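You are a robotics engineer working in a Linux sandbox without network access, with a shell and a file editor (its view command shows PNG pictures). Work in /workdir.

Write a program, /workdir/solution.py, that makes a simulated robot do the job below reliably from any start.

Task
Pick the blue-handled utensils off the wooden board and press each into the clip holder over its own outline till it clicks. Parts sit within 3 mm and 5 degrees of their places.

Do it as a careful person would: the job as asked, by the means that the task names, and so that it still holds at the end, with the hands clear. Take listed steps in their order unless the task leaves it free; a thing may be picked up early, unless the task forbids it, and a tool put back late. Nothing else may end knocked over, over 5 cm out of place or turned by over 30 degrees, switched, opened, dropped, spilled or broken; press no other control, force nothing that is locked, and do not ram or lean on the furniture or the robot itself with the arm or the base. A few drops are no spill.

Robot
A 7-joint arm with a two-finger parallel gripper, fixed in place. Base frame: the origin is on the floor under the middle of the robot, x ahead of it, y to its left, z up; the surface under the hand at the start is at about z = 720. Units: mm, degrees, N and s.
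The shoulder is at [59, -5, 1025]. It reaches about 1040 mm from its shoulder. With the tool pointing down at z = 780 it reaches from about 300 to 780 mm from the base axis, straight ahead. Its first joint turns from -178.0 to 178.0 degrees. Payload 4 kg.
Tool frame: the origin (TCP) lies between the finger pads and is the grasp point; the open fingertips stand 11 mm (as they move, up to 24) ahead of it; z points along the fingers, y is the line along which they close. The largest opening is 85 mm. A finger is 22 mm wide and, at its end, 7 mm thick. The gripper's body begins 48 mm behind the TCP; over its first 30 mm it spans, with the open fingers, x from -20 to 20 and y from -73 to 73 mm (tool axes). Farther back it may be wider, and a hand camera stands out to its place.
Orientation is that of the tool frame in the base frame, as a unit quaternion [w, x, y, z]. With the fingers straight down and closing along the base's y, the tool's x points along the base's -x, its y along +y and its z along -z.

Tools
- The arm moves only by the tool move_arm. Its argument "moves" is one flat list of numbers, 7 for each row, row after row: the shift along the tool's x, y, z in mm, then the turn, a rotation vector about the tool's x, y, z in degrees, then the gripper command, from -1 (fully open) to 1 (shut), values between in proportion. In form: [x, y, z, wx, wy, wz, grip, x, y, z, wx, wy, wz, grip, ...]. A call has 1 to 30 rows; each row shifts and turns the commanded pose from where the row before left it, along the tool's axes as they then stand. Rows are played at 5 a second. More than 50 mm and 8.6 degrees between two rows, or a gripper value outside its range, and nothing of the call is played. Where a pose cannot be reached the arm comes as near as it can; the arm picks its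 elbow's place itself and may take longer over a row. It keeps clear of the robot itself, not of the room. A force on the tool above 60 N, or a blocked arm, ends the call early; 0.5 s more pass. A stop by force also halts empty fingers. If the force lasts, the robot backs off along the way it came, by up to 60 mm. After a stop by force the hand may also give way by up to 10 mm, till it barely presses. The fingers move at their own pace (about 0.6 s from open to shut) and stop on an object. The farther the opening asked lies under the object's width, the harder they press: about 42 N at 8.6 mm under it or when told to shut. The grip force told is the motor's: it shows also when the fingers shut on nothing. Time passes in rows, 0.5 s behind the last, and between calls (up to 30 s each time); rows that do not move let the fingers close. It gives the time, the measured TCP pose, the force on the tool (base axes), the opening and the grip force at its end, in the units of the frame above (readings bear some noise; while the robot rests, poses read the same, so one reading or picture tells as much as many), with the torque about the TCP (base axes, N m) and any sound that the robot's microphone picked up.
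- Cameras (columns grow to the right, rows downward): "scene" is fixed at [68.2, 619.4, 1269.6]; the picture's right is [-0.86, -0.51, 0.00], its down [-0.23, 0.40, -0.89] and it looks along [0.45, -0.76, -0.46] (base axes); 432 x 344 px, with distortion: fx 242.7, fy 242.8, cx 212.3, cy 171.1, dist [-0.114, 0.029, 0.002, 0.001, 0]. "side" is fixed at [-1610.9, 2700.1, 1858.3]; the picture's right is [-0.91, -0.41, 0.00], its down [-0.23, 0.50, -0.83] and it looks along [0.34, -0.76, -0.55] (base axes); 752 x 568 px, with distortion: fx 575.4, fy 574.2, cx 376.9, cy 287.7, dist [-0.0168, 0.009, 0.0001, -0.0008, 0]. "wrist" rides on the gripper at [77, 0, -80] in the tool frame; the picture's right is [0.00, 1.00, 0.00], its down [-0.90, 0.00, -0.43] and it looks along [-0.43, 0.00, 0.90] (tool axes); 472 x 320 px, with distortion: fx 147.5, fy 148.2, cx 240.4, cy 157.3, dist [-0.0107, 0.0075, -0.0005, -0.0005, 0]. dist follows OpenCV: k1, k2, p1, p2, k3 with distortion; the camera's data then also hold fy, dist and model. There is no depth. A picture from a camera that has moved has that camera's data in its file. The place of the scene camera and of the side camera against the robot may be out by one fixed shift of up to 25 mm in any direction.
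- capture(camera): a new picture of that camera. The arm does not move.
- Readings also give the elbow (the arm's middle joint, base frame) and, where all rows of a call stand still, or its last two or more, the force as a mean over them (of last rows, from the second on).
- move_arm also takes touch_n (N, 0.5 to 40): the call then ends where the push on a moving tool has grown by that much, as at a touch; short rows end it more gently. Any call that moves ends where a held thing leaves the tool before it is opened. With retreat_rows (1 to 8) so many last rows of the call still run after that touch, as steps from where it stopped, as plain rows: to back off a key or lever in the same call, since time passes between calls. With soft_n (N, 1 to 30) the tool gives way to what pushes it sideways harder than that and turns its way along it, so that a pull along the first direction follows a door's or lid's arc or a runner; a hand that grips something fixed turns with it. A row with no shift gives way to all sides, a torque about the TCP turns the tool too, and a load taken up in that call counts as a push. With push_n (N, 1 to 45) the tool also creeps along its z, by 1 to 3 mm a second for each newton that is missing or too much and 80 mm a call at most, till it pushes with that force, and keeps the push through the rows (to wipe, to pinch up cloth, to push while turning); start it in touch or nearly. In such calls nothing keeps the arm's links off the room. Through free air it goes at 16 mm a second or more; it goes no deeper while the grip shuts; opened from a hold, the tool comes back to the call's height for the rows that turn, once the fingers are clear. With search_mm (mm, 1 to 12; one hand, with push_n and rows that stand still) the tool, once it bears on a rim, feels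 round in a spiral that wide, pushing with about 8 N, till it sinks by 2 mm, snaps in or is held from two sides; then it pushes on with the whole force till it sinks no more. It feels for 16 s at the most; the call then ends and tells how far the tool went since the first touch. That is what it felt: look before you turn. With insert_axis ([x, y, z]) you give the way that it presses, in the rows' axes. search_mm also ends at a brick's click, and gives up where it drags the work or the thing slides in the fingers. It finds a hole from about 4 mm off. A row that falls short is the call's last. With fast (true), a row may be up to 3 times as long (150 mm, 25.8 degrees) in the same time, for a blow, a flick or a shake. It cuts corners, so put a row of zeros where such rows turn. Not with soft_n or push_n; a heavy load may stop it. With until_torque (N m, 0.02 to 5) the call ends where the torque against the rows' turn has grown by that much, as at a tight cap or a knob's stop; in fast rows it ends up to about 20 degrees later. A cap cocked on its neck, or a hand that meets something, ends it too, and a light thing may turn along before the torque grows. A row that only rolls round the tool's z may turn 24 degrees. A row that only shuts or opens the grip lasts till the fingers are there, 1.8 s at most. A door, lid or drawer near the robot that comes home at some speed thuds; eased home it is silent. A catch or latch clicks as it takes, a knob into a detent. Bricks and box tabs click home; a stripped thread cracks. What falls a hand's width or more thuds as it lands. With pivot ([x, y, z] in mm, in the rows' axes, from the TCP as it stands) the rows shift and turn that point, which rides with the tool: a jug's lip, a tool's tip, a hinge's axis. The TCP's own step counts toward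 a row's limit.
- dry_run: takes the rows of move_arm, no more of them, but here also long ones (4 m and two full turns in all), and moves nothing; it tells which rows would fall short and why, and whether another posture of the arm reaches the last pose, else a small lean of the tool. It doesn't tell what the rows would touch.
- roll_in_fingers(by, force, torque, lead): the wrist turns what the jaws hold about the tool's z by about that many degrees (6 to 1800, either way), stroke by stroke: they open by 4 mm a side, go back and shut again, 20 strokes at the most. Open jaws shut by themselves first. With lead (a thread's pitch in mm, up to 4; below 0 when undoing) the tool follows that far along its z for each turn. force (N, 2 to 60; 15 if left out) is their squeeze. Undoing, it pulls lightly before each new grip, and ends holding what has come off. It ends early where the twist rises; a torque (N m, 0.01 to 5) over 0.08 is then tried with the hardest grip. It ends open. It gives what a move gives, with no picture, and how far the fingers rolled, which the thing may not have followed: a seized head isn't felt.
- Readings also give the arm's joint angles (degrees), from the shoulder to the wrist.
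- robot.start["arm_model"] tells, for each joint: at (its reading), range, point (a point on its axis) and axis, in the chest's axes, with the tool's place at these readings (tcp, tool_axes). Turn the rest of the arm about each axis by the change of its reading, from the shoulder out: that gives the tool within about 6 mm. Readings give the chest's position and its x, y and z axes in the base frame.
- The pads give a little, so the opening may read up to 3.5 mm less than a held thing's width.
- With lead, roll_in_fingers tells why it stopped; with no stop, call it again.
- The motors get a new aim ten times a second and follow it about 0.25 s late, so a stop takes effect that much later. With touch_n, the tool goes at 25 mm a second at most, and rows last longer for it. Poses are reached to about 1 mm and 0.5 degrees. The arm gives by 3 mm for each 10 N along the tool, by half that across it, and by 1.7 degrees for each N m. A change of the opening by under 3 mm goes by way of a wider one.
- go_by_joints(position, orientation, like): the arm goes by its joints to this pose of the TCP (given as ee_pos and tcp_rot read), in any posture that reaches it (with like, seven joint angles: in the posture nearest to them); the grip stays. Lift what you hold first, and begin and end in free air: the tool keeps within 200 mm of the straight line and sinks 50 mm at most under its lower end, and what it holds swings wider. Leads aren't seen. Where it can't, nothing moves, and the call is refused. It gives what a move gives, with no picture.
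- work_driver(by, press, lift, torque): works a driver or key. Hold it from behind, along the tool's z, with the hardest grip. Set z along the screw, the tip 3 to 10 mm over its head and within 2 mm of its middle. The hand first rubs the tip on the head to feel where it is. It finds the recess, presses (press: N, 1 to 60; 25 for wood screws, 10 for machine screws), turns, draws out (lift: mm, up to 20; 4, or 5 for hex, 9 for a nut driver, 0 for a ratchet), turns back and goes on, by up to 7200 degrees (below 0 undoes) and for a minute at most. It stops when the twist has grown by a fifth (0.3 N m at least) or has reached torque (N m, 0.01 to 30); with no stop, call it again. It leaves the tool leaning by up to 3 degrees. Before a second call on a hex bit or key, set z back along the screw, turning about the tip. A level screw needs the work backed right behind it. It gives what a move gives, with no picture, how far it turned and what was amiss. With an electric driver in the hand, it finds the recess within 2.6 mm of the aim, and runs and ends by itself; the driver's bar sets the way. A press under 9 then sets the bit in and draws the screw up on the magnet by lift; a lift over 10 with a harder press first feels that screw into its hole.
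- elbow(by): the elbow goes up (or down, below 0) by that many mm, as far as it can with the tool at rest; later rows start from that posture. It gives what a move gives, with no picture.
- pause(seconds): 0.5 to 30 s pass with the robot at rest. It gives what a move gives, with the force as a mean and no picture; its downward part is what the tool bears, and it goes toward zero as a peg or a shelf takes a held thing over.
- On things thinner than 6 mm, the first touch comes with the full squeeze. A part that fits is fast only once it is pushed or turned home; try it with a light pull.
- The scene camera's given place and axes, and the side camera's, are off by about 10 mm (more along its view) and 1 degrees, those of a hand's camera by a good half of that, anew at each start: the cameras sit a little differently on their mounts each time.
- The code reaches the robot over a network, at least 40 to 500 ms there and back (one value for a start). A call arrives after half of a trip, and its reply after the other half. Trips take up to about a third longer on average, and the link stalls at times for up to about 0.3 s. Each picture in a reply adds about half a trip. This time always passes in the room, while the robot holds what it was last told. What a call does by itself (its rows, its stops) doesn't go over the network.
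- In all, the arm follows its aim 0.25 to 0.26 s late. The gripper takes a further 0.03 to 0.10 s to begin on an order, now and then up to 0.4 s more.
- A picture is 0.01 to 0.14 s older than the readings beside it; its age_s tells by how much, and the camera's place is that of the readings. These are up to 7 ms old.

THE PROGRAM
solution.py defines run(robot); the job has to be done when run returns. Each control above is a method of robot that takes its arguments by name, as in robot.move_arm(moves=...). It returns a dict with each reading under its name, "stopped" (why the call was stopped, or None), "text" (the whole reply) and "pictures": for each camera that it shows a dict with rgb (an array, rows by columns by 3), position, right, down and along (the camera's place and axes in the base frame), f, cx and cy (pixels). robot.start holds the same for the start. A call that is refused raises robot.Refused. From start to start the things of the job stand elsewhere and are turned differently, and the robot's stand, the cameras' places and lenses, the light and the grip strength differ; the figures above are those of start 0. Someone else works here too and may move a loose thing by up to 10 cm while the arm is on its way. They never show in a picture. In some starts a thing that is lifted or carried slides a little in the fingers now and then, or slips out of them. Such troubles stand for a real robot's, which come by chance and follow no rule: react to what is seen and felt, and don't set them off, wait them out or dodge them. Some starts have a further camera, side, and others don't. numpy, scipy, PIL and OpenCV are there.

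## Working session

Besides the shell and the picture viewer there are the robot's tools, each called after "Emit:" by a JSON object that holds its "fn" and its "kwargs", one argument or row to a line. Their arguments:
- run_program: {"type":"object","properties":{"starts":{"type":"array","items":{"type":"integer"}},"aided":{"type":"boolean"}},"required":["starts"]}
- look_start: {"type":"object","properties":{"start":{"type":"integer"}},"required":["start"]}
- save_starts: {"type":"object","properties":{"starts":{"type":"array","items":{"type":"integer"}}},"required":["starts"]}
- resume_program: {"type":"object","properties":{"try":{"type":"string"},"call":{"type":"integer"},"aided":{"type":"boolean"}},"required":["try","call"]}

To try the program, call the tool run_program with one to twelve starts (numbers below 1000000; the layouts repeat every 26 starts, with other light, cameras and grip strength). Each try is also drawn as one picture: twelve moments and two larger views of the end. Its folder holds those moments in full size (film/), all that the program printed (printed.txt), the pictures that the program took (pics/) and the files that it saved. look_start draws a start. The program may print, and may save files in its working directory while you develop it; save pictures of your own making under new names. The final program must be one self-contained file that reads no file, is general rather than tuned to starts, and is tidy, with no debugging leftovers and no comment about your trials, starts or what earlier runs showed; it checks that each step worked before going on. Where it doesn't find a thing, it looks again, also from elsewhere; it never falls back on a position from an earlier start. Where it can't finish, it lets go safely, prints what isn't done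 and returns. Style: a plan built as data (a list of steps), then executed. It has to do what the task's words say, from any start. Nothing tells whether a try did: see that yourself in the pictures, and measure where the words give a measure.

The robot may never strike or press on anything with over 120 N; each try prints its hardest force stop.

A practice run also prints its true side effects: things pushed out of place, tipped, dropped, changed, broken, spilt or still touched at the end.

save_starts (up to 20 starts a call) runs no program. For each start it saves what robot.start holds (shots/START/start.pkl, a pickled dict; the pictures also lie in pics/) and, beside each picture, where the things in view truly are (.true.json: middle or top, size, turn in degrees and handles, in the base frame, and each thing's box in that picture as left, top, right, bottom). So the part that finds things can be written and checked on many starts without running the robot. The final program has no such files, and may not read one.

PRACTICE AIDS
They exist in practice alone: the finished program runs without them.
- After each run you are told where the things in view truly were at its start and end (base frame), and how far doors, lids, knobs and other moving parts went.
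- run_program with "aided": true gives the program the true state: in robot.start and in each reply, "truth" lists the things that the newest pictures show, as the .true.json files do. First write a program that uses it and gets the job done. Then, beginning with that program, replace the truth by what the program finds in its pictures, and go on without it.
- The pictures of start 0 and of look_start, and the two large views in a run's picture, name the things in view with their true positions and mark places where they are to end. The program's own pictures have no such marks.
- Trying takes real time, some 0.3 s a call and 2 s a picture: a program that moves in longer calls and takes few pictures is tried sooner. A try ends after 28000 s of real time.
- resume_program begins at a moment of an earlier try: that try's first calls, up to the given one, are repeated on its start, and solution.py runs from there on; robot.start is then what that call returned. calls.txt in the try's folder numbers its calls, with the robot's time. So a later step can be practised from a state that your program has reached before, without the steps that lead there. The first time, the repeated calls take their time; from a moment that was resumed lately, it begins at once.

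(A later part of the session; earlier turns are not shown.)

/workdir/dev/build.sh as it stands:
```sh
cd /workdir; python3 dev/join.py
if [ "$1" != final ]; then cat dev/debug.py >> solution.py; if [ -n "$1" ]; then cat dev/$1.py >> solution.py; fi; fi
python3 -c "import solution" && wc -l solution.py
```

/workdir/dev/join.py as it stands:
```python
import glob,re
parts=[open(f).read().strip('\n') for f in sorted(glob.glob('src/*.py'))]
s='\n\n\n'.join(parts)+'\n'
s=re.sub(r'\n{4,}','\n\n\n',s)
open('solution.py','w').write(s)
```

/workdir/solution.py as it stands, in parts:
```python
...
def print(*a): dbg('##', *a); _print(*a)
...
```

Emit:
{"fn": "run_program", "kwargs": {
  "starts": [130,132,133,134,136,138,142,143,145,152,154,155]
}}

```text
start 130: the program ran to its end; ended at 317 s after 193 calls; force stops 0; side effects: none; picture: runs/040_start130/film.png
truly, at the start (base frame, mm): blue-handled portion scoop middle [615.0, 328.0, 741.0], turned -87.0 degrees; blue-handled basting brush middle [620.0, 404.0, 740.0], turned 88.0 degrees; blue-handled whisk middle [846.0, 154.0, 741.0], turned -93.0 degrees; blue-handled lemon reamer middle [609.0, -338.0, 749.0], turned -87.0 degrees; blue-handled meat mallet middle [625.0, -263.0, 744.0], turned 92.0 degrees; utensil clip holder middle [625.0, -55.0, 750.0], turned -90.0 degrees; soup spoon middle [795.0, -260.0, 738.0], turned 84.0 degrees
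truly, at the end (base frame, mm): blue-handled portion scoop middle [612.0, 65.0, 758.0], turned -90.0 degrees; blue-handled basting brush middle [617.0, 5.0, 764.0], turned -90.0 degrees; blue-handled whisk middle [626.0, -54.0, 764.0], turned -89.0 degrees; blue-handled lemon reamer middle [605.0, -115.0, 764.0], turned -90.0 degrees; blue-handled meat mallet middle [617.0, -175.0, 764.0], turned -90.0 degrees; utensil clip holder middle [625.0, -55.0, 750.0], turned -90.0 degrees; long wooden board middle [660.0, 35.0, 726.0], turned -90.0 degrees; dessert fork middle [802.0, -10.0, 742.0], turned 93.0 degrees; soup spoon middle [795.0, -260.0, 738.0], turned 84.0 degrees; red-handled portion scoop middle [795.0, 310.0, 741.0], turned 4.0 degrees
All five utensils sit in their clips.

start 132: the program ran to its end; ended at 413 s after 208 calls; force stops 0; side effects: none; picture: runs/040_start132/film.png
truly, at the start (base frame, mm): blue-handled portion scoop middle [615.0, 278.0, 741.0], turned -87.0 degrees; blue-handled basting brush middle [620.0, 354.0, 740.0], turned 88.0 degrees; blue-handled whisk middle [631.0, 202.0, 747.0], turned 93.0 degrees; blue-handled lemon reamer middle [594.0, -442.0, 737.0], turned 93.0 degrees; blue-handled meat mallet middle [625.0, -313.0, 744.0], turned 92.0 degrees; utensil clip holder middle [625.0, -105.0, 750.0], turned -90.0 degrees; long wooden board middle [660.0, -15.0, 726.0], turned -90.0 degrees
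truly, at the end (base frame, mm): blue-handled portion scoop middle [612.0, 15.0, 758.0], turned -90.0 degrees; blue-handled basting brush middle [617.0, -45.0, 764.0], turned -90.0 degrees; blue-handled whisk middle [627.0, -105.0, 764.0], turned -90.0 degrees; blue-handled lemon reamer middle [605.0, -165.0, 764.0], turned -90.0 degrees; blue-handled meat mallet middle [617.0, -225.0, 764.0], turned -90.0 degrees; utensil clip holder middle [625.0, -105.0, 750.0], turned -90.0 degrees; long wooden board middle [660.0, -15.0, 726.0], turned -90.0 degrees; dessert fork middle [802.0, -60.0, 742.0], turned 93.0 degrees; soup spoon middle [795.0, -310.0, 738.0], turned 84.0 degrees; red-handled portion scoop middle [795.0, 260.0, 741.0], turned 4.0 degrees
All five utensils sit in their clips.

start 133: the program ran to its end; ended at 572 s after 336 calls; force stops 0; side effects: none; picture: runs/040_start133/film.png
truly, at the start (base frame, mm): blue-handled portion scoop middle [615.0, 378.0, 741.0], turned -87.0 degrees; blue-handled basting brush middle [620.0, 454.0, 740.0], turned 88.0 degrees; blue-handled whisk middle [520.0, 263.0, 742.0], turned 92.0 degrees; blue-handled lemon reamer middle [609.0, -288.0, 749.0], turned -87.0 degrees; blue-handled meat mallet middle [541.0, -211.0, 740.0], turned 81.0 degrees; utensil clip holder middle [625.0, -5.0, 750.0], turned -90.0 degrees
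truly, at the end (base frame, mm): blue-handled portion scoop middle [612.0, 115.0, 758.0], turned -90.0 degrees; blue-handled basting brush middle [617.0, 55.0, 764.0], turned -90.0 degrees; blue-handled whisk middle [626.0, -5.0, 764.0], turned -90.0 degrees; blue-handled lemon reamer middle [605.0, -65.0, 764.0], turned -90.0 degrees; blue-handled meat mallet middle [617.0, -125.0, 764.0], turned -89.0 degrees; utensil clip holder middle [625.0, -5.0, 750.0], turned -90.0 degrees; long wooden board middle [660.0, 85.0, 726.0], turned -90.0 degrees; dessert fork middle [802.0, 40.0, 742.0], turned 93.0 degrees; soup spoon middle [795.0, -210.0, 738.0], turned 84.0 degrees; red-handled portion scoop middle [795.0, 360.0, 741.0], turned 4.0 degrees
seat the whisk: the arm stopped on its way (stopped in row 8: the held thing left the tool; the commanded pose is now the measured one)
seat the whisk: it has been moved
seat the lemon reamer: the arm stopped on its way (stopped in row 8: the held thing left the tool; the commanded pose is now the measured one)
All five utensils sit in their clips.

start 134: the program ran to its end; ended at 391 s after 211 calls; force stops 0; side effects: none; picture: runs/040_start134/film.png
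truly, at the start (base frame, mm): blue-handled portion scoop middle [615.0, 428.0, 741.0], turned -87.0 degrees; blue-handled basting brush middle [620.0, 504.0, 740.0], turned 88.0 degrees; blue-handled whisk middle [631.0, 352.0, 747.0], turned 93.0 degrees; blue-handled lemon reamer middle [658.0, -313.0, 737.0], turned -89.0 degrees; blue-handled meat mallet middle [625.0, -163.0, 744.0], turned 92.0 degrees; utensil clip holder middle [625.0, 45.0, 750.0], turned -90.0 degrees
truly, at the end (base frame, mm): blue-handled portion scoop middle [612.0, 165.0, 758.0], turned -90.0 degrees; blue-handled basting brush middle [617.0, 105.0, 764.0], turned -90.0 degrees; blue-handled whisk middle [627.0, 45.0, 764.0], turned -90.0 degrees; blue-handled lemon reamer middle [605.0, -15.0, 764.0], turned -90.0 degrees; blue-handled meat mallet middle [617.0, -75.0, 764.0], turned -90.0 degrees; utensil clip holder middle [625.0, 45.0, 750.0], turned -90.0 degrees; long wooden board middle [660.0, 135.0, 726.0], turned -90.0 degrees; dessert fork middle [802.0, 90.0, 742.0], turned 93.0 degrees; soup spoon middle [795.0, -160.0, 738.0], turned 84.0 degrees; red-handled portion scoop middle [795.0, 410.0, 741.0], turned 4.0 degrees
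All five utensils sit in their clips.

start 136: the program ran to its end; ended at 501 s after 230 calls; force stops 0; side effects: none; picture: runs/040_start136/film.png
truly, at the start (base frame, mm): blue-handled portion scoop middle [665.0, 278.0, 741.0], turned -87.0 degrees; blue-handled basting brush middle [670.0, 354.0, 740.0], turned 88.0 degrees; blue-handled whisk middle [460.0, 132.0, 741.0], turned 99.0 degrees; blue-handled lemon reamer middle [659.0, -388.0, 749.0], turned -87.0 degrees; blue-handled meat mallet middle [675.0, -313.0, 744.0], turned 92.0 degrees; small end plug middle [583.0, 459.0, 735.0], turned 0.0 degrees; rinse nozzle middle [629.0, 459.0, 735.0], turned 0.0 degrees; rinse nozzle middle [583.0, 511.0, 735.0], turned 0.0 degrees; rinse nozzle block middle [629.0, 485.0, 726.0], turned -90.0 degrees; small end plug middle [629.0, 511.0, 735.0], turned 0.0 degrees; rinse nozzle middle [675.0, 511.0, 735.0], turned 0.0 degrees
truly, at the end (base frame, mm): blue-handled portion scoop middle [662.0, 15.0, 758.0], turned -90.0 degrees; blue-handled basting brush middle [667.0, -45.0, 764.0], turned -90.0 degrees; blue-handled whisk middle [677.0, -105.0, 764.0], turned -90.0 degrees; blue-handled lemon reamer middle [655.0, -165.0, 764.0], turned -90.0 degrees; blue-handled meat mallet middle [667.0, -225.0, 764.0], turned -90.0 degrees; utensil clip holder middle [675.0, -105.0, 750.0], turned -90.0 degrees; long wooden board middle [710.0, -15.0, 726.0], turned -90.0 degrees; dessert fork middle [852.0, -60.0, 742.0], turned 93.0 degrees; red-handled portion scoop middle [845.0, 260.0, 741.0], turned 4.0 degrees
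seat the whisk: it has been moved
All five utensils sit in their clips.

start 138: the program ran to its end; ended at 412 s after 228 calls; force stops 0; side effects: none; picture: runs/040_start138/film.png
truly, at the start (base frame, mm): blue-handled portion scoop middle [615.0, 328.0, 741.0], turned -87.0 degrees; blue-handled basting brush middle [620.0, 404.0, 740.0], turned 88.0 degrees; blue-handled whisk middle [631.0, 252.0, 747.0], turned 93.0 degrees; blue-handled lemon reamer middle [586.0, -390.0, 741.0], turned 105.0 degrees; blue-handled meat mallet middle [625.0, -263.0, 744.0], turned 92.0 degrees; utensil clip holder middle [625.0, -55.0, 750.0], turned -90.0 degrees; long wooden board middle [660.0, 35.0, 726.0], turned -90.0 degrees
truly, at the end (base frame, mm): blue-handled portion scoop middle [612.0, 65.0, 758.0], turned -90.0 degrees; blue-handled basting brush middle [617.0, 5.0, 764.0], turned -90.0 degrees; blue-handled whisk middle [627.0, -55.0, 764.0], turned -90.0 degrees; blue-handled lemon reamer middle [605.0, -115.0, 764.0], turned -90.0 degrees; blue-handled meat mallet middle [617.0, -175.0, 764.0], turned -90.0 degrees; utensil clip holder middle [625.0, -55.0, 750.0], turned -90.0 degrees; long wooden board middle [660.0, 35.0, 726.0], turned -90.0 degrees; dessert fork middle [802.0, -10.0, 742.0], turned 93.0 degrees; soup spoon middle [795.0, -260.0, 738.0], turned 84.0 degrees; red-handled portion scoop middle [795.0, 310.0, 741.0], turned 4.0 degrees
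All five utensils sit in their clips.

start 142: the program ran to its end; ended at 344 s after 201 calls; force stops 0; side effects: none; picture: runs/040_start142/film.png
truly, at the start (base frame, mm): blue-handled portion scoop middle [615.0, 328.0, 741.0], turned -87.0 degrees; blue-handled basting brush middle [620.0, 404.0, 740.0], turned 88.0 degrees; blue-handled whisk middle [438.0, 201.0, 741.0], turned 60.0 degrees; blue-handled lemon reamer middle [609.0, -338.0, 749.0], turned -87.0 degrees; blue-handled meat mallet middle [625.0, -263.0, 744.0], turned 92.0 degrees; utensil clip holder middle [625.0, -55.0, 750.0], turned -90.0 degrees; long wooden board middle [660.0, 35.0, 726.0], turned -90.0 degrees; dessert fork middle [802.0, -10.0, 742.0], turned 93.0 degrees
truly, at the end (base frame, mm): blue-handled portion scoop middle [612.0, 65.0, 758.0], turned -90.0 degrees; blue-handled basting brush middle [617.0, 5.0, 764.0], turned -90.0 degrees; blue-handled whisk middle [627.0, -55.0, 764.0], turned -90.0 degrees; blue-handled lemon reamer middle [605.0, -115.0, 764.0], turned -90.0 degrees; blue-handled meat mallet middle [617.0, -175.0, 764.0], turned -90.0 degrees; utensil clip holder middle [625.0, -55.0, 750.0], turned -90.0 degrees; long wooden board middle [660.0, 35.0, 726.0], turned -90.0 degrees; dessert fork middle [802.0, -10.0, 742.0], turned 93.0 degrees; soup spoon middle [795.0, -260.0, 738.0], turned 84.0 degrees; red-handled portion scoop middle [795.0, 310.0, 741.0], turned 4.0 degrees
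All five utensils sit in their clips.

start 143: the program ran to its end; ended at 414 s after 243 calls; force stops 0; side effects: none; picture: runs/040_start143/film.png
truly, at the start (base frame, mm): blue-handled portion scoop middle [627.0, -147.0, 735.0], turned 3.0 degrees; blue-handled basting brush middle [598.0, -467.0, 740.0], turned 51.0 degrees; blue-handled whisk middle [624.0, -338.0, 747.0], turned 48.0 degrees; blue-handled lemon reamer middle [141.0, -755.0, 741.0], turned 61.0 degrees; blue-handled meat mallet middle [256.0, -699.0, 744.0], turned 47.0 degrees; utensil clip holder middle [403.0, -552.0, 750.0], turned -135.0 degrees; long wooden board middle [491.0, -513.0, 726.0], turned -135.0 degrees
truly, at the end (base frame, mm): blue-handled portion scoop middle [479.0, -458.0, 758.0], turned -135.0 degrees; blue-handled basting brush middle [440.0, -503.0, 764.0], turned -135.0 degrees; blue-handled whisk middle [404.0, -552.0, 764.0], turned -135.0 degrees; blue-handled lemon reamer middle [346.0, -580.0, 764.0], turned -135.0 degrees; blue-handled meat mallet middle [312.0, -631.0, 764.0], turned -135.0 degrees; utensil clip holder middle [403.0, -552.0, 750.0], turned -135.0 degrees; long wooden board middle [491.0, -513.0, 726.0], turned -135.0 degrees; dessert fork middle [560.0, -645.0, 742.0], turned 48.0 degrees; soup spoon middle [378.0, -817.0, 738.0], turned 39.0 degrees; red-handled portion scoop middle [781.0, -414.0, 741.0], turned -41.0 degrees
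All five utensils sit in their clips.

start 145: the program ran to its end; ended at 633 s after 312 calls; force stops 0; side effects: none; picture: runs/040_start145/film.png
truly, at the start (base frame, mm): blue-handled portion scoop middle [665.0, 278.0, 741.0], turned -87.0 degrees; blue-handled basting brush middle [655.0, 360.0, 740.0], turned 91.0 degrees; blue-handled whisk middle [681.0, 202.0, 747.0], turned 93.0 degrees; blue-handled lemon reamer middle [645.0, -444.0, 737.0], turned -91.0 degrees; blue-handled meat mallet middle [675.0, -313.0, 744.0], turned 92.0 degrees; small end plug middle [583.0, 459.0, 735.0], turned 0.0 degrees; rinse nozzle middle [629.0, 459.0, 735.0], turned 0.0 degrees; rinse nozzle middle [583.0, 511.0, 735.0], turned 0.0 degrees
truly, at the end (base frame, mm): blue-handled portion scoop middle [662.0, 15.0, 758.0], turned -90.0 degrees; blue-handled basting brush middle [667.0, -45.0, 764.0], turned -90.0 degrees; blue-handled whisk middle [677.0, -105.0, 764.0], turned -90.0 degrees; blue-handled lemon reamer middle [655.0, -165.0, 764.0], turned -90.0 degrees; blue-handled meat mallet middle [667.0, -225.0, 764.0], turned -90.0 degrees; utensil clip holder middle [675.0, -105.0, 750.0], turned -90.0 degrees; long wooden board middle [710.0, -15.0, 726.0], turned -90.0 degrees; dessert fork middle [852.0, -60.0, 742.0], turned 93.0 degrees; soup spoon middle [845.0, -310.0, 738.0], turned 84.0 degrees; red-handled portion scoop middle [845.0, 260.0, 741.0], turned 4.0 degrees
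seat the whisk: the arm stopped on its way (stopped in row 11: the held thing left the tool; the commanded pose is now the measured one)
seat the basting brush: the arm stopped on its way (stopped in row 7: the held thing left the tool; the commanded pose is now the measured one)
All five utensils sit in their clips.

start 152: the program ran to its end; ended at 407 s after 233 calls; force stops 0; side effects: none; picture: runs/040_start152/film.png
truly, at the start (base frame, mm): blue-handled portion scoop middle [615.0, 328.0, 741.0], turned -87.0 degrees; blue-handled basting brush middle [620.0, 404.0, 740.0], turned 88.0 degrees; blue-handled whisk middle [631.0, 252.0, 747.0], turned 93.0 degrees; blue-handled lemon reamer middle [609.0, -338.0, 749.0], turned -87.0 degrees; blue-handled meat mallet middle [625.0, -263.0, 744.0], turned 92.0 degrees; utensil clip holder middle [625.0, -55.0, 750.0], turned -90.0 degrees; long wooden board middle [660.0, 35.0, 726.0], turned -90.0 degrees; dessert fork middle [802.0, -10.0, 742.0], turned 93.0 degrees; soup spoon middle [795.0, -260.0, 738.0], turned 84.0 degrees
truly, at the end (base frame, mm): blue-handled portion scoop middle [612.0, 65.0, 758.0], turned -90.0 degrees; blue-handled basting brush middle [617.0, 5.0, 764.0], turned -90.0 degrees; blue-handled whisk middle [626.0, -55.0, 764.0], turned -90.0 degrees; blue-handled lemon reamer middle [605.0, -115.0, 764.0], turned -90.0 degrees; blue-handled meat mallet middle [617.0, -175.0, 764.0], turned -90.0 degrees; utensil clip holder middle [625.0, -55.0, 750.0], turned -90.0 degrees; long wooden board middle [660.0, 35.0, 726.0], turned -90.0 degrees; dessert fork middle [802.0, -10.0, 742.0], turned 93.0 degrees; soup spoon middle [795.0, -260.0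, 738.0], turned 84.0 degrees; red-handled portion scoop middle [795.0, 310.0, 741.0], turned 4.0 degrees
seat the basting brush: the arm stopped on its way (stopped in row 27: the held thing left the tool; the commanded pose is now the measured one)
All five utensils sit in their clips.

start 154: the program ran to its end; ended at 387 s after 191 calls; force stops 0; side effects: none; picture: runs/040_start154/film.png
truly, at the start (base frame, mm): blue-handled portion scoop middle [665.0, 278.0, 741.0], turned -87.0 degrees; blue-handled basting brush middle [670.0, 354.0, 740.0], turned 88.0 degrees; blue-handled whisk middle [681.0, 202.0, 747.0], turned 93.0 degrees; blue-handled lemon reamer middle [659.0, -388.0, 749.0], turned -87.0 degrees; blue-handled meat mallet middle [675.0, -313.0, 744.0], turned 92.0 degrees; utensil clip holder middle [675.0, -105.0, 750.0], turned -90.0 degrees; long wooden board middle [710.0, -15.0, 726.0], turned -90.0 degrees; dessert fork middle [852.0, -60.0, 742.0], turned 93.0 degrees
truly, at the end (base frame, mm): blue-handled portion scoop middle [662.0, 15.0, 758.0], turned -90.0 degrees; blue-handled basting brush middle [667.0, -45.0, 764.0], turned -90.0 degrees; blue-handled whisk middle [677.0, -105.0, 764.0], turned -90.0 degrees; blue-handled lemon reamer middle [655.0, -165.0, 764.0], turned -90.0 degrees; blue-handled meat mallet middle [667.0, -225.0, 764.0], turned -90.0 degrees; utensil clip holder middle [675.0, -105.0, 750.0], turned -90.0 degrees; long wooden board middle [710.0, -15.0, 726.0], turned -90.0 degrees; dessert fork middle [852.0, -60.0, 742.0], turned 93.0 degrees; soup spoon middle [845.0, -310.0, 738.0], turned 84.0 degrees; red-handled portion scoop middle [845.0, 260.0, 741.0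], turned 4.0 degrees
All five utensils sit in their clips.

start 155: the program ran to its end; ended at 407 s after 252 calls; force stops 0; side effects: none; picture: runs/040_start155/film.png
truly, at the start (base frame, mm): blue-handled portion scoop middle [665.0, 278.0, 741.0], turned -87.0 degrees; blue-handled basting brush middle [670.0, 354.0, 740.0], turned 88.0 degrees; blue-handled whisk middle [681.0, 202.0, 747.0], turned 93.0 degrees; blue-handled lemon reamer middle [659.0, -388.0, 749.0], turned -87.0 degrees; blue-handled meat mallet middle [675.0, -313.0, 744.0], turned 92.0 degrees; small end plug middle [583.0, 459.0, 735.0], turned 0.0 degrees; rinse nozzle middle [629.0, 459.0, 735.0], turned 0.0 degrees; long wooden board middle [710.0, -15.0, 726.0], turned -90.0 degrees; rinse nozzle middle [583.0, 511.0, 735.0], turned 0.0 degrees; rinse nozzle middle [675.0, 459.0, 735.0], turned 0.0 degrees; rinse nozzle block middle [629.0, 485.0, 726.0], turned -90.0 degrees; utensil clip holder middle [675.0, -105.0, 750.0], turned -90.0 degrees; small end plug middle [629.0, 511.0, 735.0], turned 0.0 degrees
truly, at the end (base frame, mm): blue-handled portion scoop middle [662.0, 15.0, 758.0], turned -90.0 degrees; blue-handled basting brush middle [667.0, -45.0, 764.0], turned -90.0 degrees; blue-handled whisk middle [676.0, -105.0, 764.0], turned -90.0 degrees; blue-handled lemon reamer middle [655.0, -165.0, 764.0], turned -90.0 degrees; blue-handled meat mallet middle [667.0, -225.0, 764.0], turned -90.0 degrees; utensil clip holder middle [675.0, -105.0, 750.0], turned -90.0 degrees; long wooden board middle [710.0, -15.0, 726.0], turned -90.0 degrees; dessert fork middle [852.0, -60.0, 742.0], turned 93.0 degrees; soup spoon middle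 [845.0, -310.0, 738.0], turned 84.0 degrees; red-handled portion scoop middle [845.0, 260.0, 741.0], turned 4.0 degrees
seat the meat mallet: it does not sit in its clip
All five utensils sit in their clips.
```

```bash
cd /workdir; cat dev/debug.py | head -90; echo ------; tail -60 runs/040_start155/dbg.txt | cut -c1-220
```

```text
# ================= development layer
import pickle, time as _time, traceback as _tb
np.set_printoptions(suppress=True, precision=1, linewidth=200)
_LOG = []; _OUT = []; _T = {}; _print = print
def dbg(*a): _OUT.append(' '.join(str(x) for x in a))
def print(*a): dbg('##', *a); _print(*a)
def _true(kind):
    t = _T.get('blue-handled ' + kind)
    return t
class _Spy:
    def __init__(s, r): s._r = r; s.start = r.start; s.Refused = r.Refused; s.job = None; s.n = 0; s.wall = 999; s.j3 = 0; s.t = 0
    def __getattr__(s, name):
        f = getattr(s._r, name)
        def g(**k):
            r = f(**k); s.n += 1; s.t = r.get('t', s.t)
            for t in r.get('truth', []) or []: _T[t['name']] = t
            if name == 'capture':
                _LOG.append((s.n, {**{a: b for a, b in s.job.arm.reply.items() if a not in ('pictures', 'truth', 'arm_model')}, **r}))
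            else:
                if r.get('stopped') or r.get('heard') or np.linalg.norm(r['contact_force']) > 5 or 'out of reach' in r['text']:
                    dbg(f'   [{s.n}] stop:', str(r.get('stopped'))[:60], r.get('heard', ''), np.array(r['ee_pos']), 'F', np.array(r['contact_force']), 'M', np.round(r['moment'], 2).tolist(), 'w', r['gripper_width'], 'REACH' if 'out of reach' in r['text'] else '')
                s.j3 = max(s.j3, abs(r['joint angles'][2]))
                for w in s.job.site.walls: s.wall = min(s.wall, -place(inverse(w), r['elbow'])[0])
            return r
        return g
def _wrap(cls, name, after):
    f = getattr(cls, name) if cls else globals()[name]
    def g(*a, **k):
        t = _time.process_time(); r = f(*a, **k); after(r, _time.process_time() - t, *a); return r
    setattr(cls, name, g) if cls else globals().__setitem__(name, g)
def _hv(job, p): return difference(job.site.holder, p)
def _uv(job, p):
    q = inverse(job.site.holder) @ p; return f'({q[0,3]:.0f},{q[1,3]:.0f},{q[2,3]:.0f} h{heading(q):.0f} p{np.degrees(np.arcsin(q[2,0])):.0f} r{roll_of(q):.0f})'
def _held(job): return difference(FINGERS_DOWN, job.held)
_wrap(Job, 'find_holder', lambda r, t, j: dbg(f'[{j.robot.n}] holder', j.site.holder[:3, 3], round(heading(j.site.holder), 1), 'mount', difference(np.eye(4), j.mount), 'board', _uv(j, j.site.board), j.site.board_half, f'{t:.0f}s'))
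_wrap(Job, 'survey', lambda r, t, j: dbg(f'[{j.robot.n}] survey', {k.split()[-1]: _uv(j, p) for k, p in j.site.loose.items()}, 'walls', [_uv(j, w) for w in j.site.walls], 'board', _uv(j, j.site.board), j.site.board_half, f'{t:.0f}s'))
_wrap(Job, 'inspect', lambda r, t, j, k: dbg(f'[{j.robot.n}] inspect', k, r, _uv(j, j.site.loose[k]), f'{t:.0f}s'))
_wrap(None, 'plan_grasp', lambda r, t, s, a, k: dbg('   grasp', difference(levelled(s.loose[k]), r[0] @ FINGERS_DOWN), r[1], f'{t:.0f}s'))
def _ch(r, t, j):
    tr = _true(j.kind); U = j.arm.pose @ j.held; e = ''
    if tr and j.robot.start.get('truth'):
        c = place(U, [tr['size'][1] / 2 - 52, 0, 0]); e = ('err', (c - tr['centre']) @ U[:3, :3], tr['size'])
    dbg(f'[{j.robot.n}] held', _held(j), 'share', round(_S[0], 2), 'w', j.arm.width, *e, tr.get('tilt', 0) if tr else '')
_S = [0, None]
def _fh(r, t, *a): _S[0] = r[1]; _S[1] = difference(a[1], r[0])
_wrap(None, 'fit_handle', _fh)
_wrap(Job, 'check_hold', _ch)
_wrap(Job, 'sits_in_clip', lambda r, t, j, v, k: dbg(f'[{j.robot.n}] sits', k, r))
_wrap(Job, 'press_in', lambda r, t, j: dbg(f'[{j.robot.n}] pressed', r, difference(j.site.seat(j.kind), j.arm.pose @ j.held), 'F', j.arm.force))
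_wrap(Job, 'turn_over', lambda r, t, j: dbg(f'[{j.robot.n}] turn over', r, _uv(j, j.arm.pose), f'{t:.0f}s'))
_wrap(Job, 'recover', lambda r, t, j: j.site.holder is not None and dbg(f'[{j.robot.n}] holder again', j.site.holder[:3, 3], round(heading(j.site.holder), 1), 'mount', difference(np.eye(4), j.mount)))
_wrap(Job, 'set_down', lambda r, t, j: dbg(f'[{j.robot.n}] set down', _uv(j, j.arm.pose), f'{t:.0f}s'))
for _s in PLAN: _s.action = getattr(Job, _s.action.__name__)
_init = Job.__init__
def _i(self, robot): robot.job = self; _init(self, robot)
Job.__init__ = _i
_run = run
def run(robot):
    spy = _Spy(robot)
    try: _run(spy)
    except Exception: print(_tb.format_exc())
    dbg('calls', spy.n, 'time', spy.t, 'cpu', round(_time.process_time()), 'max J3', spy.j3, 'elbow-wall', round(spy.wall))
    open('dbg.txt', 'w').write('\n'.join(_OUT) + '\n')
    pickle.dump((_LOG, spy.job.mount, vars(spy.job.site), {k: v for k, v in robot.start.items() if k != 'pictures'}), open('log.pkl', 'wb'))

def _premark(job):
    if job.robot.start['t'] > 1:
        job.site.seated = set(HEADS); job.check_clips(); job.checked = False; dbg('premarked', job.site.seated)
PLAN.insert(1, Step('premark', _premark))
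------
   [60] stop: None  [ 632.8 -104.3  783.3] F [-3.3  0.3  7.9] M [0.04, -0.12, 0.09] w 22.1 
   [61] stop: None snap [ 631.7 -105.1  778.6] F [-2.9 -0.5  5.9] M [0.11, -0.03, -0.01] w 22.1 
   [62] stop: None  [ 631.7 -105.1  778.6] F [-1.9  0.2  7.7] M [0.09, 0.07, -0.01] w 22.1 
[62] pressed True [-1.5  0.2 -0.6  0.1  0.  -0.2] F [-1.  -0.6  8. ]
[65] sits whisk True
[71] inspect basting brush True (46,458,3 h178 p-0 r0) 3s
   grasp [ 2.3  0.  16.3 -0.   8.   0. ] 36 0s
[80] held [ -0.    0.  -19.8  -0.   -6.5  -0. ] share 1.08 w 21.9 
[83] held [ -2.    0.  -21.8  -0.   -5.3  -0. ] share 0.92 w 21.9 
   [91] stop: None  [618.8 -44.6 785.6] F [ 3.1 -0.6  5.1] M [0.0, 0.26, 0.01] w 21.9 
   [92] stop: None  [619.1 -44.7 785.2] F [ 0.3 -0.2  8.1] M [0.02, 0.5, -0.01] w 21.9 
   [93] stop: None snap [619.7 -44.8 783.6] F [-0.9 -1.2  9.1] M [-0.03, 0.61, 0.03] w 21.9 
[93] pressed True [ 1.   0.  -1.3  0.1  0.7 -0.1] F [-0.9 -1.  10.6]
[96] sits basting brush True
[101] inspect portion scoop True (-56,381,6 h3 p3 r-0) 2s
   grasp [ 0.   0.  16.5 -0.  -0.  -0. ] 36 0s
[110] held [  0.2   0.  -15.9   0.   -3.1  -0. ] share 0.92 w 21.8 
[112] held [ -0.5   0.  -16.4   0.   -2.9  -0. ] share 1.06 w 21.8 
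   [121] stop: None snap [615.3  15.  778.8] F [-0.6  0.6  2.8] M [0.07, 0.56, 0.01] w 21.8 
   [122] stop: None  [615.3  15.  778.8] F [-1.   1.5  5.6] M [0.0, 0.57, 0.03] w 21.8 
[122] pressed True [-0.4 -0.8 -0.9 -0.2  0.5 -0.1] F [-1.4  1.8  6.3]
[125] sits portion scoop True
[130] inspect lemon reamer True (-56,-285,5 h3 p4 r-0) 2s
   grasp [ 0.   0.  16.5 -0.  -0.  -0. ] 36 0s
[139] held [ -0.4   0.  -15.1   0.   -5.6  -0. ] share 1.03 w 21.9 
[141] held [ -0.7   0.  -15.5   0.   -4.5  -0. ] share 0.97 w 21.9 
   [149] stop: None snap [ 615.8 -165.   778.5] F [-1.9  1.8  5. ] M [0.1, 0.43, -0.07] w 21.9 
   [150] stop: None  [ 615.8 -165.   778.5] F [-4.5  4.   9.8] M [0.11, 0.4, -0.08] w 21.9 
[150] pressed True [-1.1  0.8 -0.3 -0.   0.5 -0.3] F [-3.6  3.   9.1]
[153] sits lemon reamer True
[158] inspect meat mallet True (50,-206,3 h-178 p1 r-0) 2s
   grasp [ 1.2 -1.2 16.4  4.   4.   0. ] 36 0s
[167] held [  1.4   0.  -15.1  -0.   -4.2  -0. ] share 1.0 w 22.4 
[170] held [ -2.8   0.  -17.6  -0.   -5.3  -0. ] share 0.98 w 22.4 
   [177] stop: None  [ 618.7 -225.3  784.8] F [-1.7  2.1  5. ] M [0.06, 0.07, -0.11] w 22.4 
   [178] stop: None  [ 618.7 -225.3  784.7] F [-3.7  2.6  7.7] M [0.08, 0.08, -0.13] w 22.4 
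   [179] stop: None  [ 618.5 -225.1  784.4] F [-3.9  2.5  9.8] M [0.06, 0.12, -0.15] w 22.4 
   [180] stop: None snap [ 617.9 -224.8  780. ] F [-1.6  1.4  8.2] M [0.26, 0.08, -0.04] w 22.1 
[180] pressed True [-1.4  1.5 -0.7  0.  -0.4  0.1] F [-1.7  1.   7.7]
   [181] stop: None pop [ 617.7 -225.   779.7] F [-0.6 -0.7  0.3] M [-0.02, 0.0, 0.01] w 32.5 
## seat the meat mallet: it does not sit in its clip
[197] holder again [ 674.6 -105.   738.9] 0.2 mount [ 0.  -2.8 -2.1 -0.2  0.1 -0.2]
[218] survey {'mallet': '(-61,-119,24 h-0 p-1 r-0)'} walls ['(34,-382,-19 h-90 p0 r0)'] board (35,90,-7 h-0 p0 r0) [174. 408.] 10s
[223] inspect meat mallet True (-60,-119,26 h0 p-4 r-0) 2s
   grasp [ 0.   0.  16.5 -0.  -0.   0. ] 36 0s
   [229] stop: None snap [ 616.1 -225.1  782.5] F [-0.3 -3.4  0.6] M [0.0, -0.04, -0.01] w 21.8 
   [230] stop: None pop [ 616.6 -223.8  807.4] F [ 0.4 -0.7 -0.7] M [-0.01, 0.1, 0.03] w 21.8 
[231] held [ -1.5   0.  -19.3   0.    1.2   0. ] share 1.03 w 21.8 
[233] held [ -1.4   0.  -19.1   0.    1.    0. ] share 0.98 w 21.8 
   [242] stop: None snap [ 615.6 -224.7  782.4] F [0.1 0.8 2.7] M [-0.16, 0.43, -0.05] w 21.8 
   [243] stop: None  [ 615.6 -224.6  782.3] F [-2.4  2.7  6.2] M [-0.07, 0.42, -0.01] w 21.8 
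[243] pressed True [-0.4  1.6 -0.2 -0.   0.2 -0. ] F [-2.   2.5  6.2]
[246] sits meat mallet True
[251] sits whisk True
[251] sits lemon reamer True
[251] sits portion scoop True
[251] sits meat mallet True
[251] sits basting brush True
## All five utensils sit in their clips.
calls 252 time 406.6 cpu 67 max J3 43.7 elbow-wall 268
```

View /workdir/runs/040_start155/film.png

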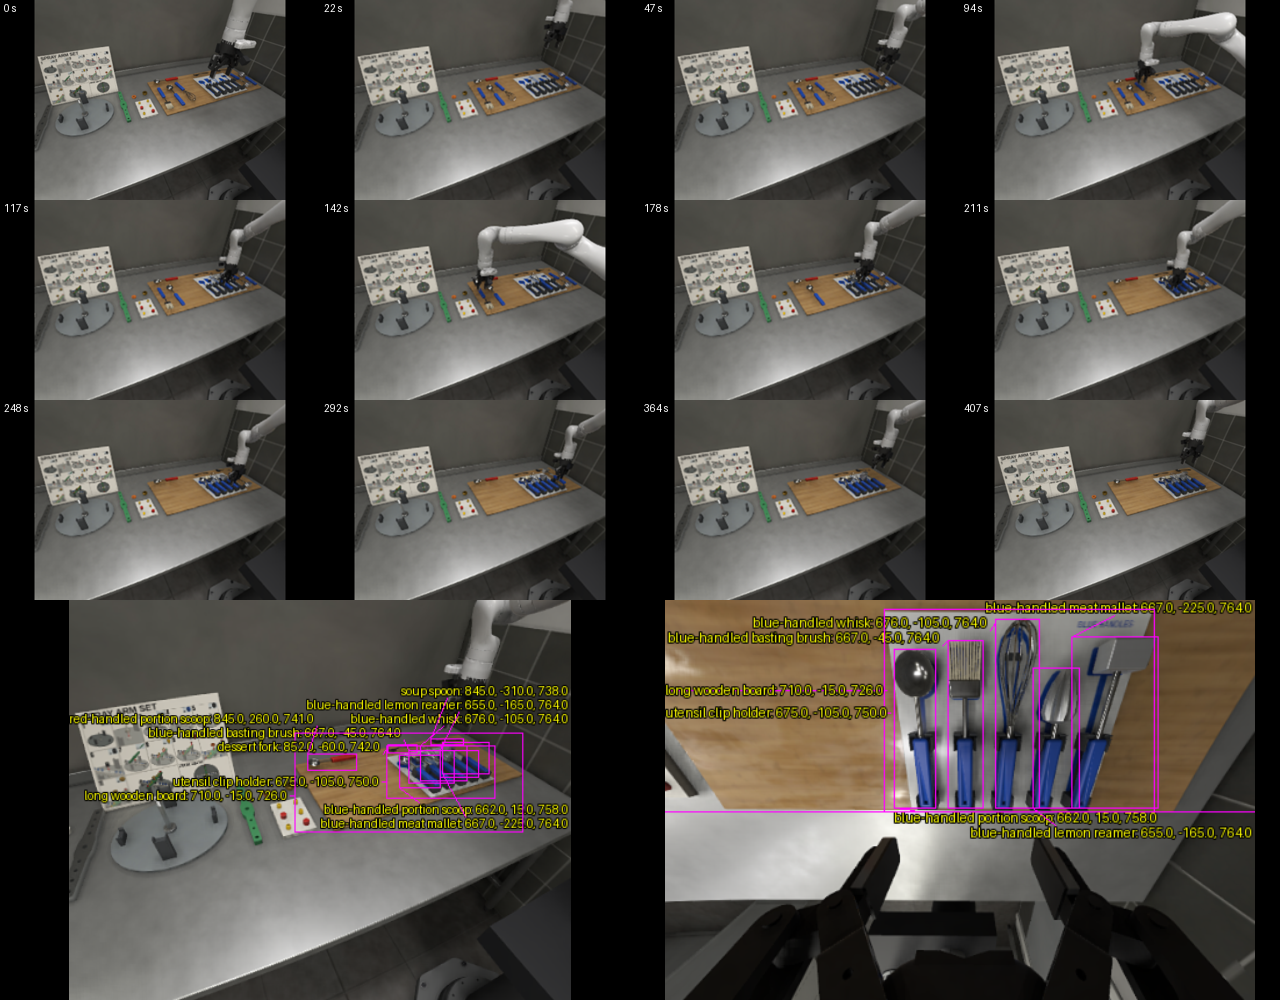

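```bash
cd /workdir; sh dev/build.sh final; awk 'length>120' solution.py; python3 -m pyflakes solution.py 2>&1 | head; python3 - <<'E'
import ast,re,collections
s=open('solution.py').read(); t=ast.parse(s)
names=set()
for n in ast.walk(t):
    if isinstance(n,(ast.FunctionDef,ast.ClassDef)): names.add(n.name)
    if isinstance(n,(ast.Import,ast.ImportFrom)): names|={a.asname or a.name for a in n.names}
for n in t.body:
    if isinstance(n,ast.Assign): names|={x.id for x in n.targets if isinstance(x,ast.Name)}
c=collections.Counter(re.findall(r'\w+',s))
print('used once:',[n for n in names if c[n]<2])
E
grep -nE 'open\(|pickle|truth|dbg|start [0-9]|trial|earlier|debug|TODO' solution.py; echo ---; grep -n '#' solution.py | cut -c1-150; cp solution.py tmp/final_041.py
```

```text
1368 solution.py
python3.13: No module named pyflakes
used once: []
801:    def in_the_open(self, pose):
834:    if overturned(utensil) and site.in_the_open(utensil):
905:            if flipped and not site.in_the_open(spot):
---
20:# ---------------------------------------------------------------- sizes of the things
23:HANDLE = np.array([52.0, 11.0, 8.5])        # half length, width and height
25:BLUE_FRINGE = 0.45                          # px by which blue ends short of a handle's outline
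26:GREY_RIM = 1.8                              # the lower rim of its ends shines grey
27:PLATE = np.array([130.0, 155.0])            # half sizes of the holder's plate
30:PLATE_HEIGHT = 740.0                        # first guess: counter, board and plate
31:SLOTS = [(-60.0, 60.5 * index, 24.5) for index in range(-2, 3)]     # seated handles, holder frame
32:FINGERTIP = 23.5                            # how far the nearly shut fingers reach beyond the TCP
33:TRAVEL_HEIGHT = 100.0                       # of the TCP over the plate
34:HOVER = 45.0                                # the last straight stretch to a handle
35:APPROACH = 24.0                             # and to a clip
36:MOST_LEAN = 75.0                            # of the hand from the vertical
37:ON_ITS_SIDE = -90.0                         # the roll's sign can't be seen; with a fixed one, righting never goes back
66:        box((36, 57), 16, 14.5) - (0, 0, 10)]       # two pockets and a rail, in the seated utensil's frame
97:# ---------------------------------------------------------------- geometry
193:# ---------------------------------------------------------------- the arm
353:# ---------------------------------------------------------------- pictures
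459:# ---------------------------------------------------------------- finding the holder
618:# ---------------------------------------------------------------- finding the utensils
649:    share: float        # of the visible outline that the pictures bear out
650:    shortfall: float    # px by which the blue is slimmer than expected
732:# ---------------------------------------------------------------- what is known of the workplace
746:    slots: dict = field(default_factory=dict)       # kind: pose of the seated utensil, holder frame
750:    clutter: np.ndarray = None                      # points of the board that other things cover
751:    loose: dict = field(default_factory=dict)       # kind: pose where it was last seen
812:# ---------------------------------------------------------------- planning the hand's poses
900:    lean = np.degrees(np.arctan2(held[2, 1], -held[2, 2]))      # of the hand, were the utensil upright
949:# ---------------------------------------------------------------- the job
961:    lanes: tuple        # two pairs of x and the hand's pitch
962:    stops: int          # pictures in each lane
963:    inset: float        # from the board's ends
965:    margin: float       # of counter round the board that is searched too
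993:        self.mount = np.eye(4)      # correction of the wrist camera's given place
996:        self.checked = False        # nothing has been touched since the clips were last looked at
997:        self.setbacks = 0           # failures since the hand was last known to be free
998:        self.kind = None            # what is in the hand,
999:        self.held = None            # its pose in the tool frame
1000:        self.origin = None          # and the hand's pose when it was taken up
1002:    # ---- looking and moving
1048:    # ---- getting to know the workplace
1122:    # ---- handling one utensil
1265:            if silent == 2:         # it goes right down and doesn't click, so it is upside down
1301:    # ---- ending
1332:# ---------------------------------------------------------------- the plan
1340:    needed: bool = False        # nothing more can be done without it
1343:ORDER = ["whisk", "basting brush", "portion scoop", "lemon reamer", "meat mallet"]      # inner clips first
```

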